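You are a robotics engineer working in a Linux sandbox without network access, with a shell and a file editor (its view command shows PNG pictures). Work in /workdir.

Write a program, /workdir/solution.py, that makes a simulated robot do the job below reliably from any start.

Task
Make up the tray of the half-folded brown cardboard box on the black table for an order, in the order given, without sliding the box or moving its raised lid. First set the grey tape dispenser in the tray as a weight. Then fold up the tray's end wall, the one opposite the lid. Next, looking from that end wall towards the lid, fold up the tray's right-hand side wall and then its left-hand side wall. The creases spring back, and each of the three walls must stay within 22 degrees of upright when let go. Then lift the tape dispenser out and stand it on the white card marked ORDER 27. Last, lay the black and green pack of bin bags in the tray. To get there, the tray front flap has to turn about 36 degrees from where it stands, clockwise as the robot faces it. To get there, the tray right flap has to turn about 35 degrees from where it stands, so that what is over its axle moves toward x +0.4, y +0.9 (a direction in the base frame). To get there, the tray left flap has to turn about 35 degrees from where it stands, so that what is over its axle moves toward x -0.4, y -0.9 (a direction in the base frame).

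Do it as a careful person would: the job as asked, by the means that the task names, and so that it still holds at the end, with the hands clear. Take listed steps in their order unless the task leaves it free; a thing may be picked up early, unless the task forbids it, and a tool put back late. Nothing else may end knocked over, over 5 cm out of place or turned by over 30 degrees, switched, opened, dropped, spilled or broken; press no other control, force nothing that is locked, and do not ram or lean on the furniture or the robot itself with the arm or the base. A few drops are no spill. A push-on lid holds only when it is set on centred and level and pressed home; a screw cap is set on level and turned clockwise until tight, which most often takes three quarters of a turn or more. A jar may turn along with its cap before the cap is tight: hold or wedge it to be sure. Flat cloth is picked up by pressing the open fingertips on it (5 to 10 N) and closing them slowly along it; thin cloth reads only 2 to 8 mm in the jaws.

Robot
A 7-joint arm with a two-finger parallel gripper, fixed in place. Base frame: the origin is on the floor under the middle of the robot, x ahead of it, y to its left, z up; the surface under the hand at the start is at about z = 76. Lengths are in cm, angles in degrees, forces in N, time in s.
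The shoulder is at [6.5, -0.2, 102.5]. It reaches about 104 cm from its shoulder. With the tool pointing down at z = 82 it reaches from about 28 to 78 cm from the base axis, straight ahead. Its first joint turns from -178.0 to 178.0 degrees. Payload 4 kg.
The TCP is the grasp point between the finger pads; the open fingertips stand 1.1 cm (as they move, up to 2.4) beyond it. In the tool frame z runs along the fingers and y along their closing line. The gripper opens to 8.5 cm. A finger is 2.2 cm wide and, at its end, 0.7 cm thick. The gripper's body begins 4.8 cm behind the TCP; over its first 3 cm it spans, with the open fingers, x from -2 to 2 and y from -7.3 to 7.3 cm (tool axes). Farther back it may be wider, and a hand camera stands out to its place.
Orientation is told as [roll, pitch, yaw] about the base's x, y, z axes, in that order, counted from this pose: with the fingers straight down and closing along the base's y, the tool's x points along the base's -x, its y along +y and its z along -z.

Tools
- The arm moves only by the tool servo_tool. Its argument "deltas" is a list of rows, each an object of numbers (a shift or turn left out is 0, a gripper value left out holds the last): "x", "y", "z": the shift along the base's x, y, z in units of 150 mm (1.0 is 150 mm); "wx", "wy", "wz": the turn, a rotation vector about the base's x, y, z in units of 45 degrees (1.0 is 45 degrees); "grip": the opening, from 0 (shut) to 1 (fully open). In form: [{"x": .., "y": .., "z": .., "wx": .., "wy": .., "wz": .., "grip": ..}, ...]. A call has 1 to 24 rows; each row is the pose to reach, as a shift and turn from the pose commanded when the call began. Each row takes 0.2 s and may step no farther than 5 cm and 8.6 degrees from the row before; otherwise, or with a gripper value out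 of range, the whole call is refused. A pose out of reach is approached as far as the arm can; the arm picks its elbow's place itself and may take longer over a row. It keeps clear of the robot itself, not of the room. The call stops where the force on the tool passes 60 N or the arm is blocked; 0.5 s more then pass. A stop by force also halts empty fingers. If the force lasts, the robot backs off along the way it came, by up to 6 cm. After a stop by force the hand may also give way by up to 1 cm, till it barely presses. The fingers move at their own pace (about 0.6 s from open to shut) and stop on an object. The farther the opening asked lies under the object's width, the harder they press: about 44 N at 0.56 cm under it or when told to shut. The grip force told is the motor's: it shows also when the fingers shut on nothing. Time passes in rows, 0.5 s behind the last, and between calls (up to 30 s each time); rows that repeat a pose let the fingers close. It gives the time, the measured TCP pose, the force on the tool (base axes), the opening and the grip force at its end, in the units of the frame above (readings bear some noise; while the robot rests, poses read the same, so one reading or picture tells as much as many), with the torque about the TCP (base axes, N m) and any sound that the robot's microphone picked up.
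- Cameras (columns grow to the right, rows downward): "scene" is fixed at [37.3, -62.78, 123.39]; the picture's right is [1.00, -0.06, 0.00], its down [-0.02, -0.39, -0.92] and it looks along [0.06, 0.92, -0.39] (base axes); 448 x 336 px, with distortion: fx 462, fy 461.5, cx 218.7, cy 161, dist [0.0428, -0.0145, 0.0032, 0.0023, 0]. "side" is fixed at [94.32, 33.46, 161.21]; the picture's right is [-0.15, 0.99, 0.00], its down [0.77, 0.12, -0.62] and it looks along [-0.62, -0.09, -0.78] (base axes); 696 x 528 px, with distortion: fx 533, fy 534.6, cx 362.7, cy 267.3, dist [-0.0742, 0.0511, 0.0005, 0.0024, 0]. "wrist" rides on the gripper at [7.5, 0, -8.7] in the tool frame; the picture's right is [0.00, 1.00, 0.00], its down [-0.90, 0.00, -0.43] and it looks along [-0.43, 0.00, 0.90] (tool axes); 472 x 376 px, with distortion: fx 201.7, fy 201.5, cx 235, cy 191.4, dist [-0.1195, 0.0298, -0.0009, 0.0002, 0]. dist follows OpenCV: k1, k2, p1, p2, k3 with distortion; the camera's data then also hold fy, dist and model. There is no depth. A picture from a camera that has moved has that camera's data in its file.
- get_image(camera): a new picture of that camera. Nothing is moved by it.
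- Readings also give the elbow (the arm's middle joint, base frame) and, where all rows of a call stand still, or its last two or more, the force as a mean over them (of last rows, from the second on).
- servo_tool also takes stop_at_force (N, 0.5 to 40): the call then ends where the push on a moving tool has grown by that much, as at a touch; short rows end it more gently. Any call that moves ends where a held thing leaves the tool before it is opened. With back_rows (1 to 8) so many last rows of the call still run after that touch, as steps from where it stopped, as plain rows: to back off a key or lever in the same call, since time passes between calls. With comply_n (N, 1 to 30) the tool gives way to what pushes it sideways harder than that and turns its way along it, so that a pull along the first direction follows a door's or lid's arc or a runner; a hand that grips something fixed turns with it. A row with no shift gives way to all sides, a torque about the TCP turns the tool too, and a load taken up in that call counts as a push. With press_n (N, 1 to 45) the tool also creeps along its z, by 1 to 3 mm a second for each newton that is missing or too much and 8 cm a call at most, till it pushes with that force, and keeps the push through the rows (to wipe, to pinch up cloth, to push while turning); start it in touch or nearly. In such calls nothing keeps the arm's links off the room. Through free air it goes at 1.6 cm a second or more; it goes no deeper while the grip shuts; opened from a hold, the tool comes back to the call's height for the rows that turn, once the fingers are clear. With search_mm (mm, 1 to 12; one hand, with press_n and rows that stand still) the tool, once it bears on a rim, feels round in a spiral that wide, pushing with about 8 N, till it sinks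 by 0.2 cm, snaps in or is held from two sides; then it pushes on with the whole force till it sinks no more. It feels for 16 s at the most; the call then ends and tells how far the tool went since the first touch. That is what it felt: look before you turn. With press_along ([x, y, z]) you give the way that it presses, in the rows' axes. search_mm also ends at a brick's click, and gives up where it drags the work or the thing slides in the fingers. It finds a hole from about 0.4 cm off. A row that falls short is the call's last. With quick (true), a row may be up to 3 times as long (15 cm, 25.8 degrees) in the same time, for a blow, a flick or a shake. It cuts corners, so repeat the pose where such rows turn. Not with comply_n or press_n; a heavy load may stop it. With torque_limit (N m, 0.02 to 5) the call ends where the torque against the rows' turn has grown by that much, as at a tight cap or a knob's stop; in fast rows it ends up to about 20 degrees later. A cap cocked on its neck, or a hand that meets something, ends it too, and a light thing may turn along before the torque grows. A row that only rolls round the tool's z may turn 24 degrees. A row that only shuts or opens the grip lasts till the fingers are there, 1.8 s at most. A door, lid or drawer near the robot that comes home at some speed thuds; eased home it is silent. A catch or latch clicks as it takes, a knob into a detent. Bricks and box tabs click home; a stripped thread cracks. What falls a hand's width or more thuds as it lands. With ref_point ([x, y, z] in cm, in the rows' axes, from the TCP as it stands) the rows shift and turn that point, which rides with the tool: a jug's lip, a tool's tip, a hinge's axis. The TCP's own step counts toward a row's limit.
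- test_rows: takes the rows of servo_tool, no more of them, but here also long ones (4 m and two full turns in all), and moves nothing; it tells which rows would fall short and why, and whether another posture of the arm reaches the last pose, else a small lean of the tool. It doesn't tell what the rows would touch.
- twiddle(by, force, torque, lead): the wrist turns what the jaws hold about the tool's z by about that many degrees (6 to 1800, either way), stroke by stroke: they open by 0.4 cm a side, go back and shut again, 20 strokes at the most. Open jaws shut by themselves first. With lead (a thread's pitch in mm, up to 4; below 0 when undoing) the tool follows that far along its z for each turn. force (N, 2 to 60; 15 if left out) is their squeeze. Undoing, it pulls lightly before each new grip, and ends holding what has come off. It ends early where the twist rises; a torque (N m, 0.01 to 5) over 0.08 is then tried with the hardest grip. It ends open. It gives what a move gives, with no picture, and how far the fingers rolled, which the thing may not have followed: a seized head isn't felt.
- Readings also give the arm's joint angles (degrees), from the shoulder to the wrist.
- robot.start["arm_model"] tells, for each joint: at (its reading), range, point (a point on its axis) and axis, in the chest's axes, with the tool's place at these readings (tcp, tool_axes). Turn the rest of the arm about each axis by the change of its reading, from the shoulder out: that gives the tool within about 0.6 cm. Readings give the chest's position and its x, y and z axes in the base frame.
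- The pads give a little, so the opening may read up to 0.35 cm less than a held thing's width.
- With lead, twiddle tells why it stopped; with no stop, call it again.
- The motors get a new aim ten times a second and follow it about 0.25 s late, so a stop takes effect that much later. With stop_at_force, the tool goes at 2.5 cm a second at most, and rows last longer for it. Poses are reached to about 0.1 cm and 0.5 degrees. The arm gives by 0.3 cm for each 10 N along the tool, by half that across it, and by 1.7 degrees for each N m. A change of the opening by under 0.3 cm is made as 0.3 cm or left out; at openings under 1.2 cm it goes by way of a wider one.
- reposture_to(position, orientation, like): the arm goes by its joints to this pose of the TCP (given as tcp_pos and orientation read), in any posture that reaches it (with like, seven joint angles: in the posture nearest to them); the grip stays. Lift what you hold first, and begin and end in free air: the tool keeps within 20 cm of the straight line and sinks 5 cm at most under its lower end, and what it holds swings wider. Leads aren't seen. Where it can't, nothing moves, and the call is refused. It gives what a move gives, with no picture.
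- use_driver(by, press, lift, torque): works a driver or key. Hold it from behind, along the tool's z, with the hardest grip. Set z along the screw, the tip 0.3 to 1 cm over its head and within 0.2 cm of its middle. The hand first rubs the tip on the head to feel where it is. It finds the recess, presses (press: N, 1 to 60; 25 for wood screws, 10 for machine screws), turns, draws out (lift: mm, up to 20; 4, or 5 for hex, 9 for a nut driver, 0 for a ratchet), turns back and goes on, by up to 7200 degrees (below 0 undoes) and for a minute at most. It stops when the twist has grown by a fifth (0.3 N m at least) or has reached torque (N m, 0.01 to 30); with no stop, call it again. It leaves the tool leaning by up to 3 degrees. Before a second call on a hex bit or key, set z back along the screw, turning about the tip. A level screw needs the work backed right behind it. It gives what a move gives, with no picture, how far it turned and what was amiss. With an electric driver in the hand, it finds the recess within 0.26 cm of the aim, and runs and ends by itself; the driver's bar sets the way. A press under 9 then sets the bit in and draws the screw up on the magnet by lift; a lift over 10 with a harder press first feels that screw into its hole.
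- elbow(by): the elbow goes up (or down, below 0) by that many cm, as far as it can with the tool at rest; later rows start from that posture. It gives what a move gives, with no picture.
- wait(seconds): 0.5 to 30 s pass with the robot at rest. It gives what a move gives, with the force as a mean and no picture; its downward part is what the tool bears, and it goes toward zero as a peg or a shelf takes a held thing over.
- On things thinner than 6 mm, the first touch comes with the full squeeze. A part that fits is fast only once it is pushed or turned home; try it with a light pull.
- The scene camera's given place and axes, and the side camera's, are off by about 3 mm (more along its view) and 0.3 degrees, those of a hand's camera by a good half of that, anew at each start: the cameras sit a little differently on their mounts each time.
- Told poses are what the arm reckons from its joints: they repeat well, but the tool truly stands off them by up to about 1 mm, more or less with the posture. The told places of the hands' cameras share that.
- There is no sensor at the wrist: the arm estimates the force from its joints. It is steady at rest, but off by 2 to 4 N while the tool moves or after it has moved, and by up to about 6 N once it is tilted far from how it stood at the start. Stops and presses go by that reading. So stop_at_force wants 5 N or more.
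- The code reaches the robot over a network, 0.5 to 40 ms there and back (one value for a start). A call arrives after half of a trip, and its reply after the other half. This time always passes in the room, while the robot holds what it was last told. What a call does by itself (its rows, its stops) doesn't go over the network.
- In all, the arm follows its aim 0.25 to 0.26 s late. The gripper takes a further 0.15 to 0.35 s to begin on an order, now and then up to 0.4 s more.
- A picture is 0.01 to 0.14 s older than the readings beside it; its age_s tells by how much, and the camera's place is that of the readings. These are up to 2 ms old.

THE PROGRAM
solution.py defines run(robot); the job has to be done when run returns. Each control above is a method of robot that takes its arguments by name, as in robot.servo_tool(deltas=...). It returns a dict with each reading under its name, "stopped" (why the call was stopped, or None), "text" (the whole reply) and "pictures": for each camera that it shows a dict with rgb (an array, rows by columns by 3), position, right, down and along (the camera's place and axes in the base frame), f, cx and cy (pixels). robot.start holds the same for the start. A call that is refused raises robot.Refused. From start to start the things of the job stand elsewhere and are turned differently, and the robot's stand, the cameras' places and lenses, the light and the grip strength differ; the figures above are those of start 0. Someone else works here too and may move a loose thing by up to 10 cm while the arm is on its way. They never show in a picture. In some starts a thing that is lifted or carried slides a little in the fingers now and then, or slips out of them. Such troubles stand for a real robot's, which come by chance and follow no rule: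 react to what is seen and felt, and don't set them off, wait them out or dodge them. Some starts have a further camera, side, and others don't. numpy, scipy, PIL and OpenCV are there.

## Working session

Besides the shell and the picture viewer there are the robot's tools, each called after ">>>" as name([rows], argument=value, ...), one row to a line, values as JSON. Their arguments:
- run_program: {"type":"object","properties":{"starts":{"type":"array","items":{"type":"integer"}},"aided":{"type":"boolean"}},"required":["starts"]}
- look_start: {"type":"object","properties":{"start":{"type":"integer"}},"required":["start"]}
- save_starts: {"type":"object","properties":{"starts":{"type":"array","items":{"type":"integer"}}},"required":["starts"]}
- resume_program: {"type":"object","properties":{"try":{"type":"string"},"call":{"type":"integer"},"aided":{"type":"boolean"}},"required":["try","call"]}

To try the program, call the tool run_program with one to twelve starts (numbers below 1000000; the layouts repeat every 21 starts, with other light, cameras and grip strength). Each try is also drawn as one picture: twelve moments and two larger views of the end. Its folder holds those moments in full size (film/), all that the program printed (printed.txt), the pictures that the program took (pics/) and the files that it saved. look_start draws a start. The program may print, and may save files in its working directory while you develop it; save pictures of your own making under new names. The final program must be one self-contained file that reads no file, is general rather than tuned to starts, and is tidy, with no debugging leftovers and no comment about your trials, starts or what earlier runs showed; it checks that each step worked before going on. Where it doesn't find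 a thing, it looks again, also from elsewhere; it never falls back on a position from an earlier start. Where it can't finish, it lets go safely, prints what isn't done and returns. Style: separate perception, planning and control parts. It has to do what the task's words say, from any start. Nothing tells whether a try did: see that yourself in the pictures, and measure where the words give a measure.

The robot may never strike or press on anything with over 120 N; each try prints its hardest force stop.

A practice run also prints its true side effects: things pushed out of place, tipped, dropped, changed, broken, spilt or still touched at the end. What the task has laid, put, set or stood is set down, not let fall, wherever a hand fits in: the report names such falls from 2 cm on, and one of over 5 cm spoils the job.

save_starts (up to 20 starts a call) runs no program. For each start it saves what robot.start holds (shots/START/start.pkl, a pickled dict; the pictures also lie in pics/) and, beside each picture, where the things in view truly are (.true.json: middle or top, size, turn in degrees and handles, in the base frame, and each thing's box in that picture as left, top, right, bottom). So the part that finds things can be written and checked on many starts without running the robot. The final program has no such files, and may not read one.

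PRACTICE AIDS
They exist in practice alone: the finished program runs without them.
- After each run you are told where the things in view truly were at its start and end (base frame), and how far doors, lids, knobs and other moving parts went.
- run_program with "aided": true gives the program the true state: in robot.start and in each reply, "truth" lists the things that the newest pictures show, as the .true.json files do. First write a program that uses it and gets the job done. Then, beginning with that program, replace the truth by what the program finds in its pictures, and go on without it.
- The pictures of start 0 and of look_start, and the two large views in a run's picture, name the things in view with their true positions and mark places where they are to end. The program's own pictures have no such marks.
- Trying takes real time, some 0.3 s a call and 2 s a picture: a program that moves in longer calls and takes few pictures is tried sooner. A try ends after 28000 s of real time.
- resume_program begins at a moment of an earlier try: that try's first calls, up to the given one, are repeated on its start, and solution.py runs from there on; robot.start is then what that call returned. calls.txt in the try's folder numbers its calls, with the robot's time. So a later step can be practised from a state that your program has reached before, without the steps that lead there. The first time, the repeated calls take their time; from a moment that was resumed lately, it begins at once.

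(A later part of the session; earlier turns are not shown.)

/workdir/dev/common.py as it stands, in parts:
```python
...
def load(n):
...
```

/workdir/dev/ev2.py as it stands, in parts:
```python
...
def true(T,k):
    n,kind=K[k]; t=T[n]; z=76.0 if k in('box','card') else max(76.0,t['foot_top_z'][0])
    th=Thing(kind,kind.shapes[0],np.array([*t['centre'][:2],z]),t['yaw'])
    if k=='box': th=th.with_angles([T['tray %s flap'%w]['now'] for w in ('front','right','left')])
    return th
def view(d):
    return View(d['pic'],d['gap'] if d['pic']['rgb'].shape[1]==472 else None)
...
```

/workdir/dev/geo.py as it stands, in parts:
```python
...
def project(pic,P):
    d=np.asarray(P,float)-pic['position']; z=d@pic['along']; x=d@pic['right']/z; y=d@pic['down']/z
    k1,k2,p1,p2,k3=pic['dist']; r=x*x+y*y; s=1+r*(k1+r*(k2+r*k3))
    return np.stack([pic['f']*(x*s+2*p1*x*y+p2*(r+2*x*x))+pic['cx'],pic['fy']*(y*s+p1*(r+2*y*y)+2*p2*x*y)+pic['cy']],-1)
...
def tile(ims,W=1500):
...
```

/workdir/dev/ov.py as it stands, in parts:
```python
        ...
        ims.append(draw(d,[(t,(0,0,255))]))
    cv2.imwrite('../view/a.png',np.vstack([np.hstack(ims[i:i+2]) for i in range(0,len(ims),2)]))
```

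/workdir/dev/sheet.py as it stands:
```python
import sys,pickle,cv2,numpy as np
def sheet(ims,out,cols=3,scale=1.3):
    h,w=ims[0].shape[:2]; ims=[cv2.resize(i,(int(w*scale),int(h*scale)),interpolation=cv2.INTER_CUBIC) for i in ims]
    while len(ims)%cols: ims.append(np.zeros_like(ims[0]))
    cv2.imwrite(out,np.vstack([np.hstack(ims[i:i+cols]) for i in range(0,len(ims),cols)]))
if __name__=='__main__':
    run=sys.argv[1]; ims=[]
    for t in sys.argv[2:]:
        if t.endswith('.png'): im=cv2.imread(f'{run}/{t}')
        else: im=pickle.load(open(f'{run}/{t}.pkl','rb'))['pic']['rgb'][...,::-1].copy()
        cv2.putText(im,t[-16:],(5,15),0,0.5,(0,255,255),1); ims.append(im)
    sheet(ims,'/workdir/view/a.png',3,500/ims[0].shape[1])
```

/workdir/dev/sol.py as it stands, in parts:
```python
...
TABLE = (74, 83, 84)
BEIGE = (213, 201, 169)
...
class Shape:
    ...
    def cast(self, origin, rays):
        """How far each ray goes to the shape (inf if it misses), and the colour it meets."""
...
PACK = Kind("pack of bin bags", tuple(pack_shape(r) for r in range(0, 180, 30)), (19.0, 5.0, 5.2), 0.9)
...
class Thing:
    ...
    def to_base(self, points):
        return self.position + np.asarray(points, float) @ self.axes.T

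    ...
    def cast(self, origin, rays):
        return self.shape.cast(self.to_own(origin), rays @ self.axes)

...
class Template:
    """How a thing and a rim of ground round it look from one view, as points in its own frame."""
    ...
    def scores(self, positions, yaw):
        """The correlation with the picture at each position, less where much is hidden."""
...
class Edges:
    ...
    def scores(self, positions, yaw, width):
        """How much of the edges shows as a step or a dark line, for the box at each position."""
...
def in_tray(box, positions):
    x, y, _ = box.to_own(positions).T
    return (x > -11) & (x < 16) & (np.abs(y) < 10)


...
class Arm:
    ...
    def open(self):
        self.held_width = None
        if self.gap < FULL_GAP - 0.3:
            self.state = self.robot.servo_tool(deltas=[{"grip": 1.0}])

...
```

```bash
cd /workdir/runs && for n in 0 1 7; do echo == $n; grep -E " p[0-9]+ (pack|tape)" 012_start$n/log.txt | grep -v "h 38" | cut -d']' -f2 | cut -c1-60 | tr '\n' '|'; echo; done; echo == 13;  grep -E " p[0-9]+ (pack|tape)" 012_start13/log.txt | grep -v "h 38" | cut -d']' -f2 | cut -c1-60 | head -12 | tr '\n' '|'
```

```text
== 0
 p05 tape disp 0.66 err 0.2 0.1 -180 h 17 0.5s| p06 tape disp 0.74 err 0.3 0.1 0 h 9 0.5s| p07 tape disp 0.80 err -0.0 0.1 -1 h 3 0.5s| p09 tape disp 0.73 err -0.1 -0.2 -2 h 21 0.8s| p14 tape disp 0.72 err -0.1 -0.1 -0 h 17 0.9s| p15 tape disp 0.69 err -0.1 -0.1 -0 h 9 1.2s| p16 tape disp 0.63 err -0.0 -0.1 -1 h 3 1.0s| p18 tape disp 0.81 err -0.1 0.1 0 h 26 0.5s| p20 pack of b 0.82 err 1.0 -0.1 0 h 15 0.9s| p21 pack of b 0.77 err -0.1 0.0 -1 h 7 0.9s| p23 pack of b 0.84 err 1.1 -0.1 -1 h 24 0.6s| p24 pack of b 0.80 err 1.0 -0.1 0 h 15 0.7s| p25 pack of b 0.78 err 1.2 0.0 0 h 7 0.7s| p26 pack of b 0.76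 err 1.5 0.0 -1 h 3 0.8s| p28 pack of b 0.74 err 1.0 -0.2 0 h 21 1.6s|
== 1
 p05 tape disp 0.81 err 0.0 -0.2 0 h 17 0.5s| p06 tape disp 0.74 err 0.6 -0.2 -1 h 9 0.5s| p07 tape disp 0.78 err 0.0 -0.1 -2 h 3 0.5s| p09 tape disp 0.75 err 0.2 0.1 -1 h 21 0.8s| p14 tape disp 0.73 err 0.1 0.2 -0 h 17 0.9s| p15 tape disp 0.68 err 0.3 0.2 -0 h 9 0.9s| p16 tape disp 0.60 err 0.2 0.2 -1 h 3 1.0s| p18 tape disp 0.67 err 0.2 0.1 -1 h 26 0.6s| p20 pack of b 0.79 err 1.2 -0.2 0 h 15 0.8s| p21 pack of b 0.74 err 1.6 -0.1 0 h 7 0.8s| p22 pack of b 0.73 err 1.5 -0.1 0 h 3 0.9s| p26 pack of b 0.73 err 0.3 -0.0 -1 h 21 1.2s|
== 7
 p05 tape disp 0.79 err 0.1 0.3 0 h 17 0.5s| p06 tape disp 0.82 err 0.1 0.3 0 h 9 0.6s| p07 tape disp 0.83 err 0.1 0.3 0 h 3 0.5s| p09 tape disp 0.76 err -0.4 -0.3 -0 h 21 0.8s| p15 tape disp 0.75 err -0.3 -0.3 -0 h 17 0.9s| p16 tape disp 0.69 err -0.3 -0.3 -1 h 9 1.2s| p17 tape disp 0.65 err -0.2 -0.2 1 h 3 1.1s| p19 tape disp 0.65 err -0.0 0.1 -1 h 25 0.5s| p21 pack of b 0.76 err 0.4 0.2 0 h 15 0.8s| p22 pack of b 0.75 err -0.0 0.2 0 h 7 0.7s| p23 pack of b 0.71 err -0.0 0.2 0 h 3 0.8s| p25 pack of b 0.75 err 0.1 -0.4 0 h 22 1.5s|
== 13
 p05 tape disp 0.65 err 0.2 0.2 -180 h 17 0.6s| p06 tape disp 0.75 err 0.1 0.2 -0 h 9 0.5s| p07 tape disp 0.80 err -0.0 0.1 -0 h 3 0.5s| p09 tape disp 0.74 err -0.1 -0.2 1 h 21 0.9s| p23 tape disp 0.44 err 0.4 0.3 -1 h 17 0.9s| p34 tape disp 0.68 err -0.2 0.0 0 h 26 0.9s| p35 tape disp 0.43 err 0.4 0.3 -1 h 17 1.1s| p46 tape disp 0.68 err -0.2 0.1 -0 h 26 1.0s| p47 tape disp 0.43 err 0.4 0.3 -1 h 17 1.1s| p58 tape disp 0.67 err -0.2 0.0 -0 h 26 1.1s| p59 tape disp 0.44 err 0.7 0.3 -1 h 17 1.0s| p70 tape disp 0.69 err -0.3 0.2 -0 h 26 1.0s|
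```

```bash
cd /workdir/dev && grep -A40 "p22 pack" ../runs/012_start1/log.txt | cut -c1-120 | sed 's/ j \[.*//' | head -24; python sheet.py ../runs 012_start13/p23 012_start13/p09 012_start1/p20 012_start1/p22 012_start1/p23 012_start1/p26
```

```text
[215.7 #94] p22 pack of b 0.73 err 1.5 -0.1 0 h 3 0.9s
[220.3 #96] INHAND roll o [-1.6 -0.  -0.3] tilt 1 gap 4.96 at [33.4 65.7 87.8]
[220.3 #96]   mv [34.5, 66.8, 88.0, 45.0, -8.0] 1.5 
[224.3 #98]   mv [56.5, 25.6, 88.2, -25.4, -8.0] 4.0 
[224.3 #99] p23 box 0.47 err -1.5 0.1 2 h 12 1.4s
[226.6 #100]   mv [55.6, 26.1, 88.2, -23.1, -8.0] 4.0 
[226.6 #101] p24 box 0.48 err -2.7 0.1 0 h 12 1.3s
[228.8 #102]   mv [54.4, 26.6, 88.2, -24.5, -8.0] 4.0 
[228.8 #103] p25 box 0.47 err -2.8 0.0 1 h 12 1.0s
[234.4 #104] MOVED half-f [55.2 26.9 76.1] -> [54.8 27.1 76.1] -25.0 0 tcp [53.14, 27.8, 79.57]
[234.4 #104] INHAND roll o [-1.6  0.  -0.1] tilt 5 gap 4.96 at [51.7 28.5 79.5]
[234.4 #104] stop stopped in row 20: the force on the tool changed by as much as was ask [53.14, 27.8, 79.57] F [1.5, 0.
[234.4 #104]   mv [52.9, 28.1, 78.2, -24.5, -8.0] 0.5 6.0
[235.7 #105] MOVED half-f [54.8 27.1 76.1] -> [54.6 27.2 76.1] -25.0 0 tcp [53.12, 27.94, 79.07]
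[235.7 #105] INHAND roll o [-1.7 -0.  -0.2] tilt 1 gap 4.96 at [51.6 28.6 78.9]
[235.7 #105] stop stopped in row 3: the force on the tool changed by as much as was aske [53.12, 27.94, 79.07] F [0.6, -
[235.7 #105]   mv [52.9, 28.1, 78.2, -24.5, -8.0] 0.5 6.0
[238.1 #107]   mv [52.4, 28.3, 83.4, -24.5, -8.0] 1.5 
[239.5 #108]   mv [51.4, 28.8, 91.3, -24.5, -8.0] 2.5 
[240.4 #109]   mv [51.6, 28.6, 96.9, -24.4, 0.0] 4.0 
[240.4 #110] p26 pack of b 0.73 err 0.3 -0.0 -1 h 21 1.2s
[240.4 #110] p26 box 0.43 err -1.8 0.0 0 h 21 1.0s
[244.2 #111]   mv [51.6, 28.6, 98.9, -24.0, 0.0] 0.5 15.0
[248.1 #112]   mv [41.6, 22.4, 114.0, -147.8, 20.0] 4.0 
```

View /workdir/view/a.png

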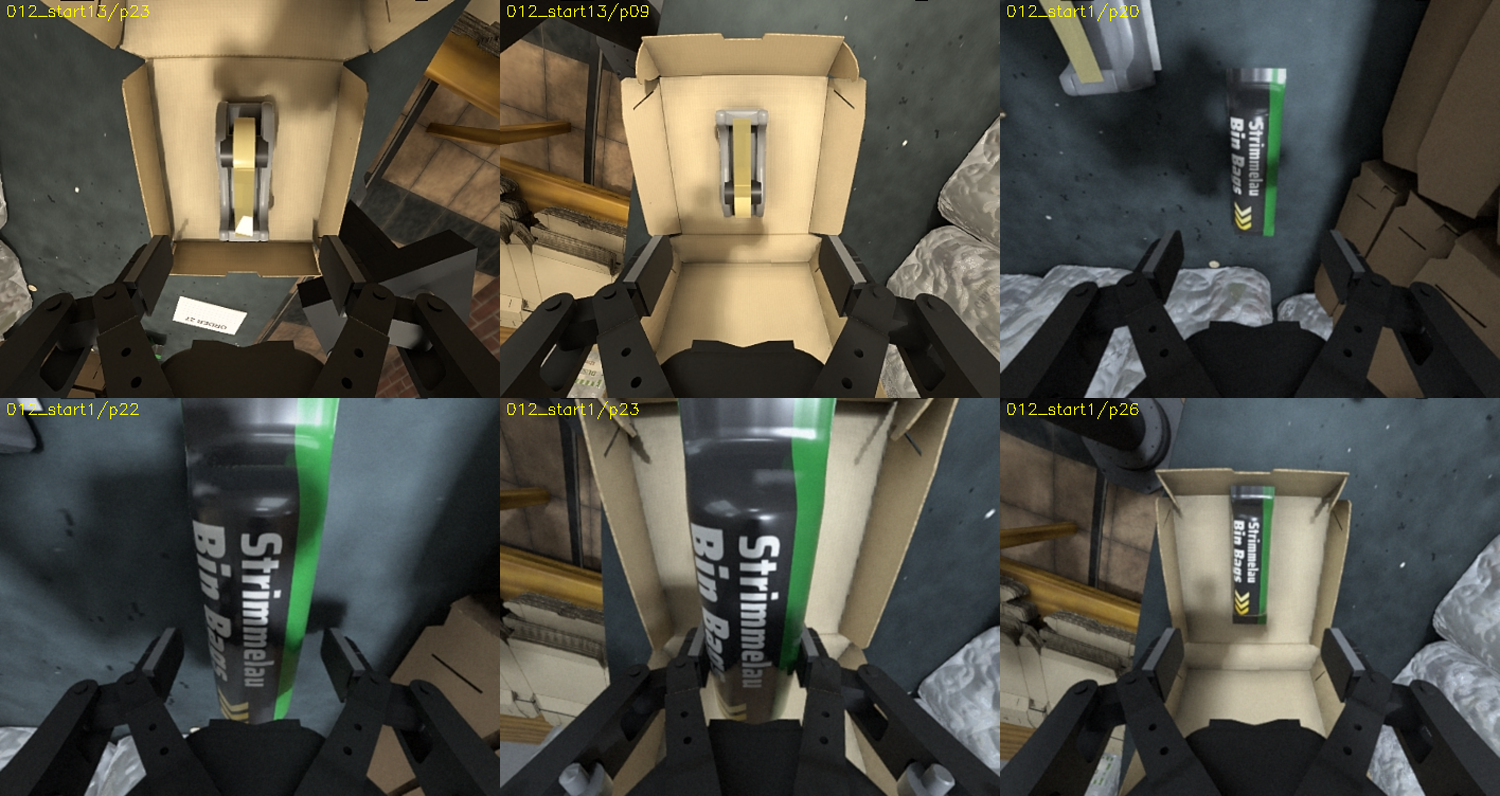

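```bash
cd /workdir/dev && cat > tex.py <<'E'
from ev2 import *
from geo import tile
ims=[]
def render(v,t,ground):
    h,w=v.usable.shape; px=np.stack(np.meshgrid(np.arange(w),np.arange(h)),-1).astype(np.float64)
    fl=cv2.undistortPoints(((px-v.centre)/v.focal).reshape(-1,1,2),np.eye(3),v.dist); rays=np.c_[fl[:,0],np.ones(len(fl))]@v.axes
    l,c=t.cast(v.origin,rays); return np.where(np.isfinite(l)[:,None],c,ground).reshape(h,w,3)
for s in sys.argv[1:]:
    f,k=s.split(':'); d=pickle.load(open(f'../runs/{f}.pkl','rb')); v=view(d); t=true(d['truth'],k); box=true(d['truth'],'box'); g=BEIGE if in_tray(box,t.position[None])[0] else TABLE
    if k=='bag':
        b=max((replace(t,shape=s) for s in PACK.shapes),key=lambda b:Template(v,b,g,.5).scores(b.position[None],b.yaw)[0]); t=b; print(PACK.shapes.index(b.shape),end=' ')
    X,Y=np.meshgrid(np.arange(-11,11,1/22),np.arange(4,-4,-1/22)); Z=np.full_like(X,4.5) 
    px=v.project(t.to_base(np.stack([X,Y,Z],-1))); im=[cv2.remap(np.clip(x,0,255).astype(np.uint8),px,None,cv2.INTER_CUBIC)[...,::-1].copy() for x in (v.rgb,render(v,t,g))]
    for i in im:
        for x in range(-10,11,2): cv2.putText(i,str(x),(int((x+11)*22)-4,10),0,.3,(0,255,255),1); cv2.line(i,((x+11)*22,12),((x+11)*22,20),(0,255,255))
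    ims.append(np.vstack(im))
cv2.imwrite('../view/a.png',tile(ims,1460))
E
python tex.py 012_start1/p20:bag 012_start7/p21:bag 012_start0/p24:bag 012_start1/p26:bag 012_start13/p23:dis 012_start13/p05:dis 012_start1/p14:dis 012_start7/p05:dis 012_start0/p09:dis
```

```text
0 0 0 0 
```

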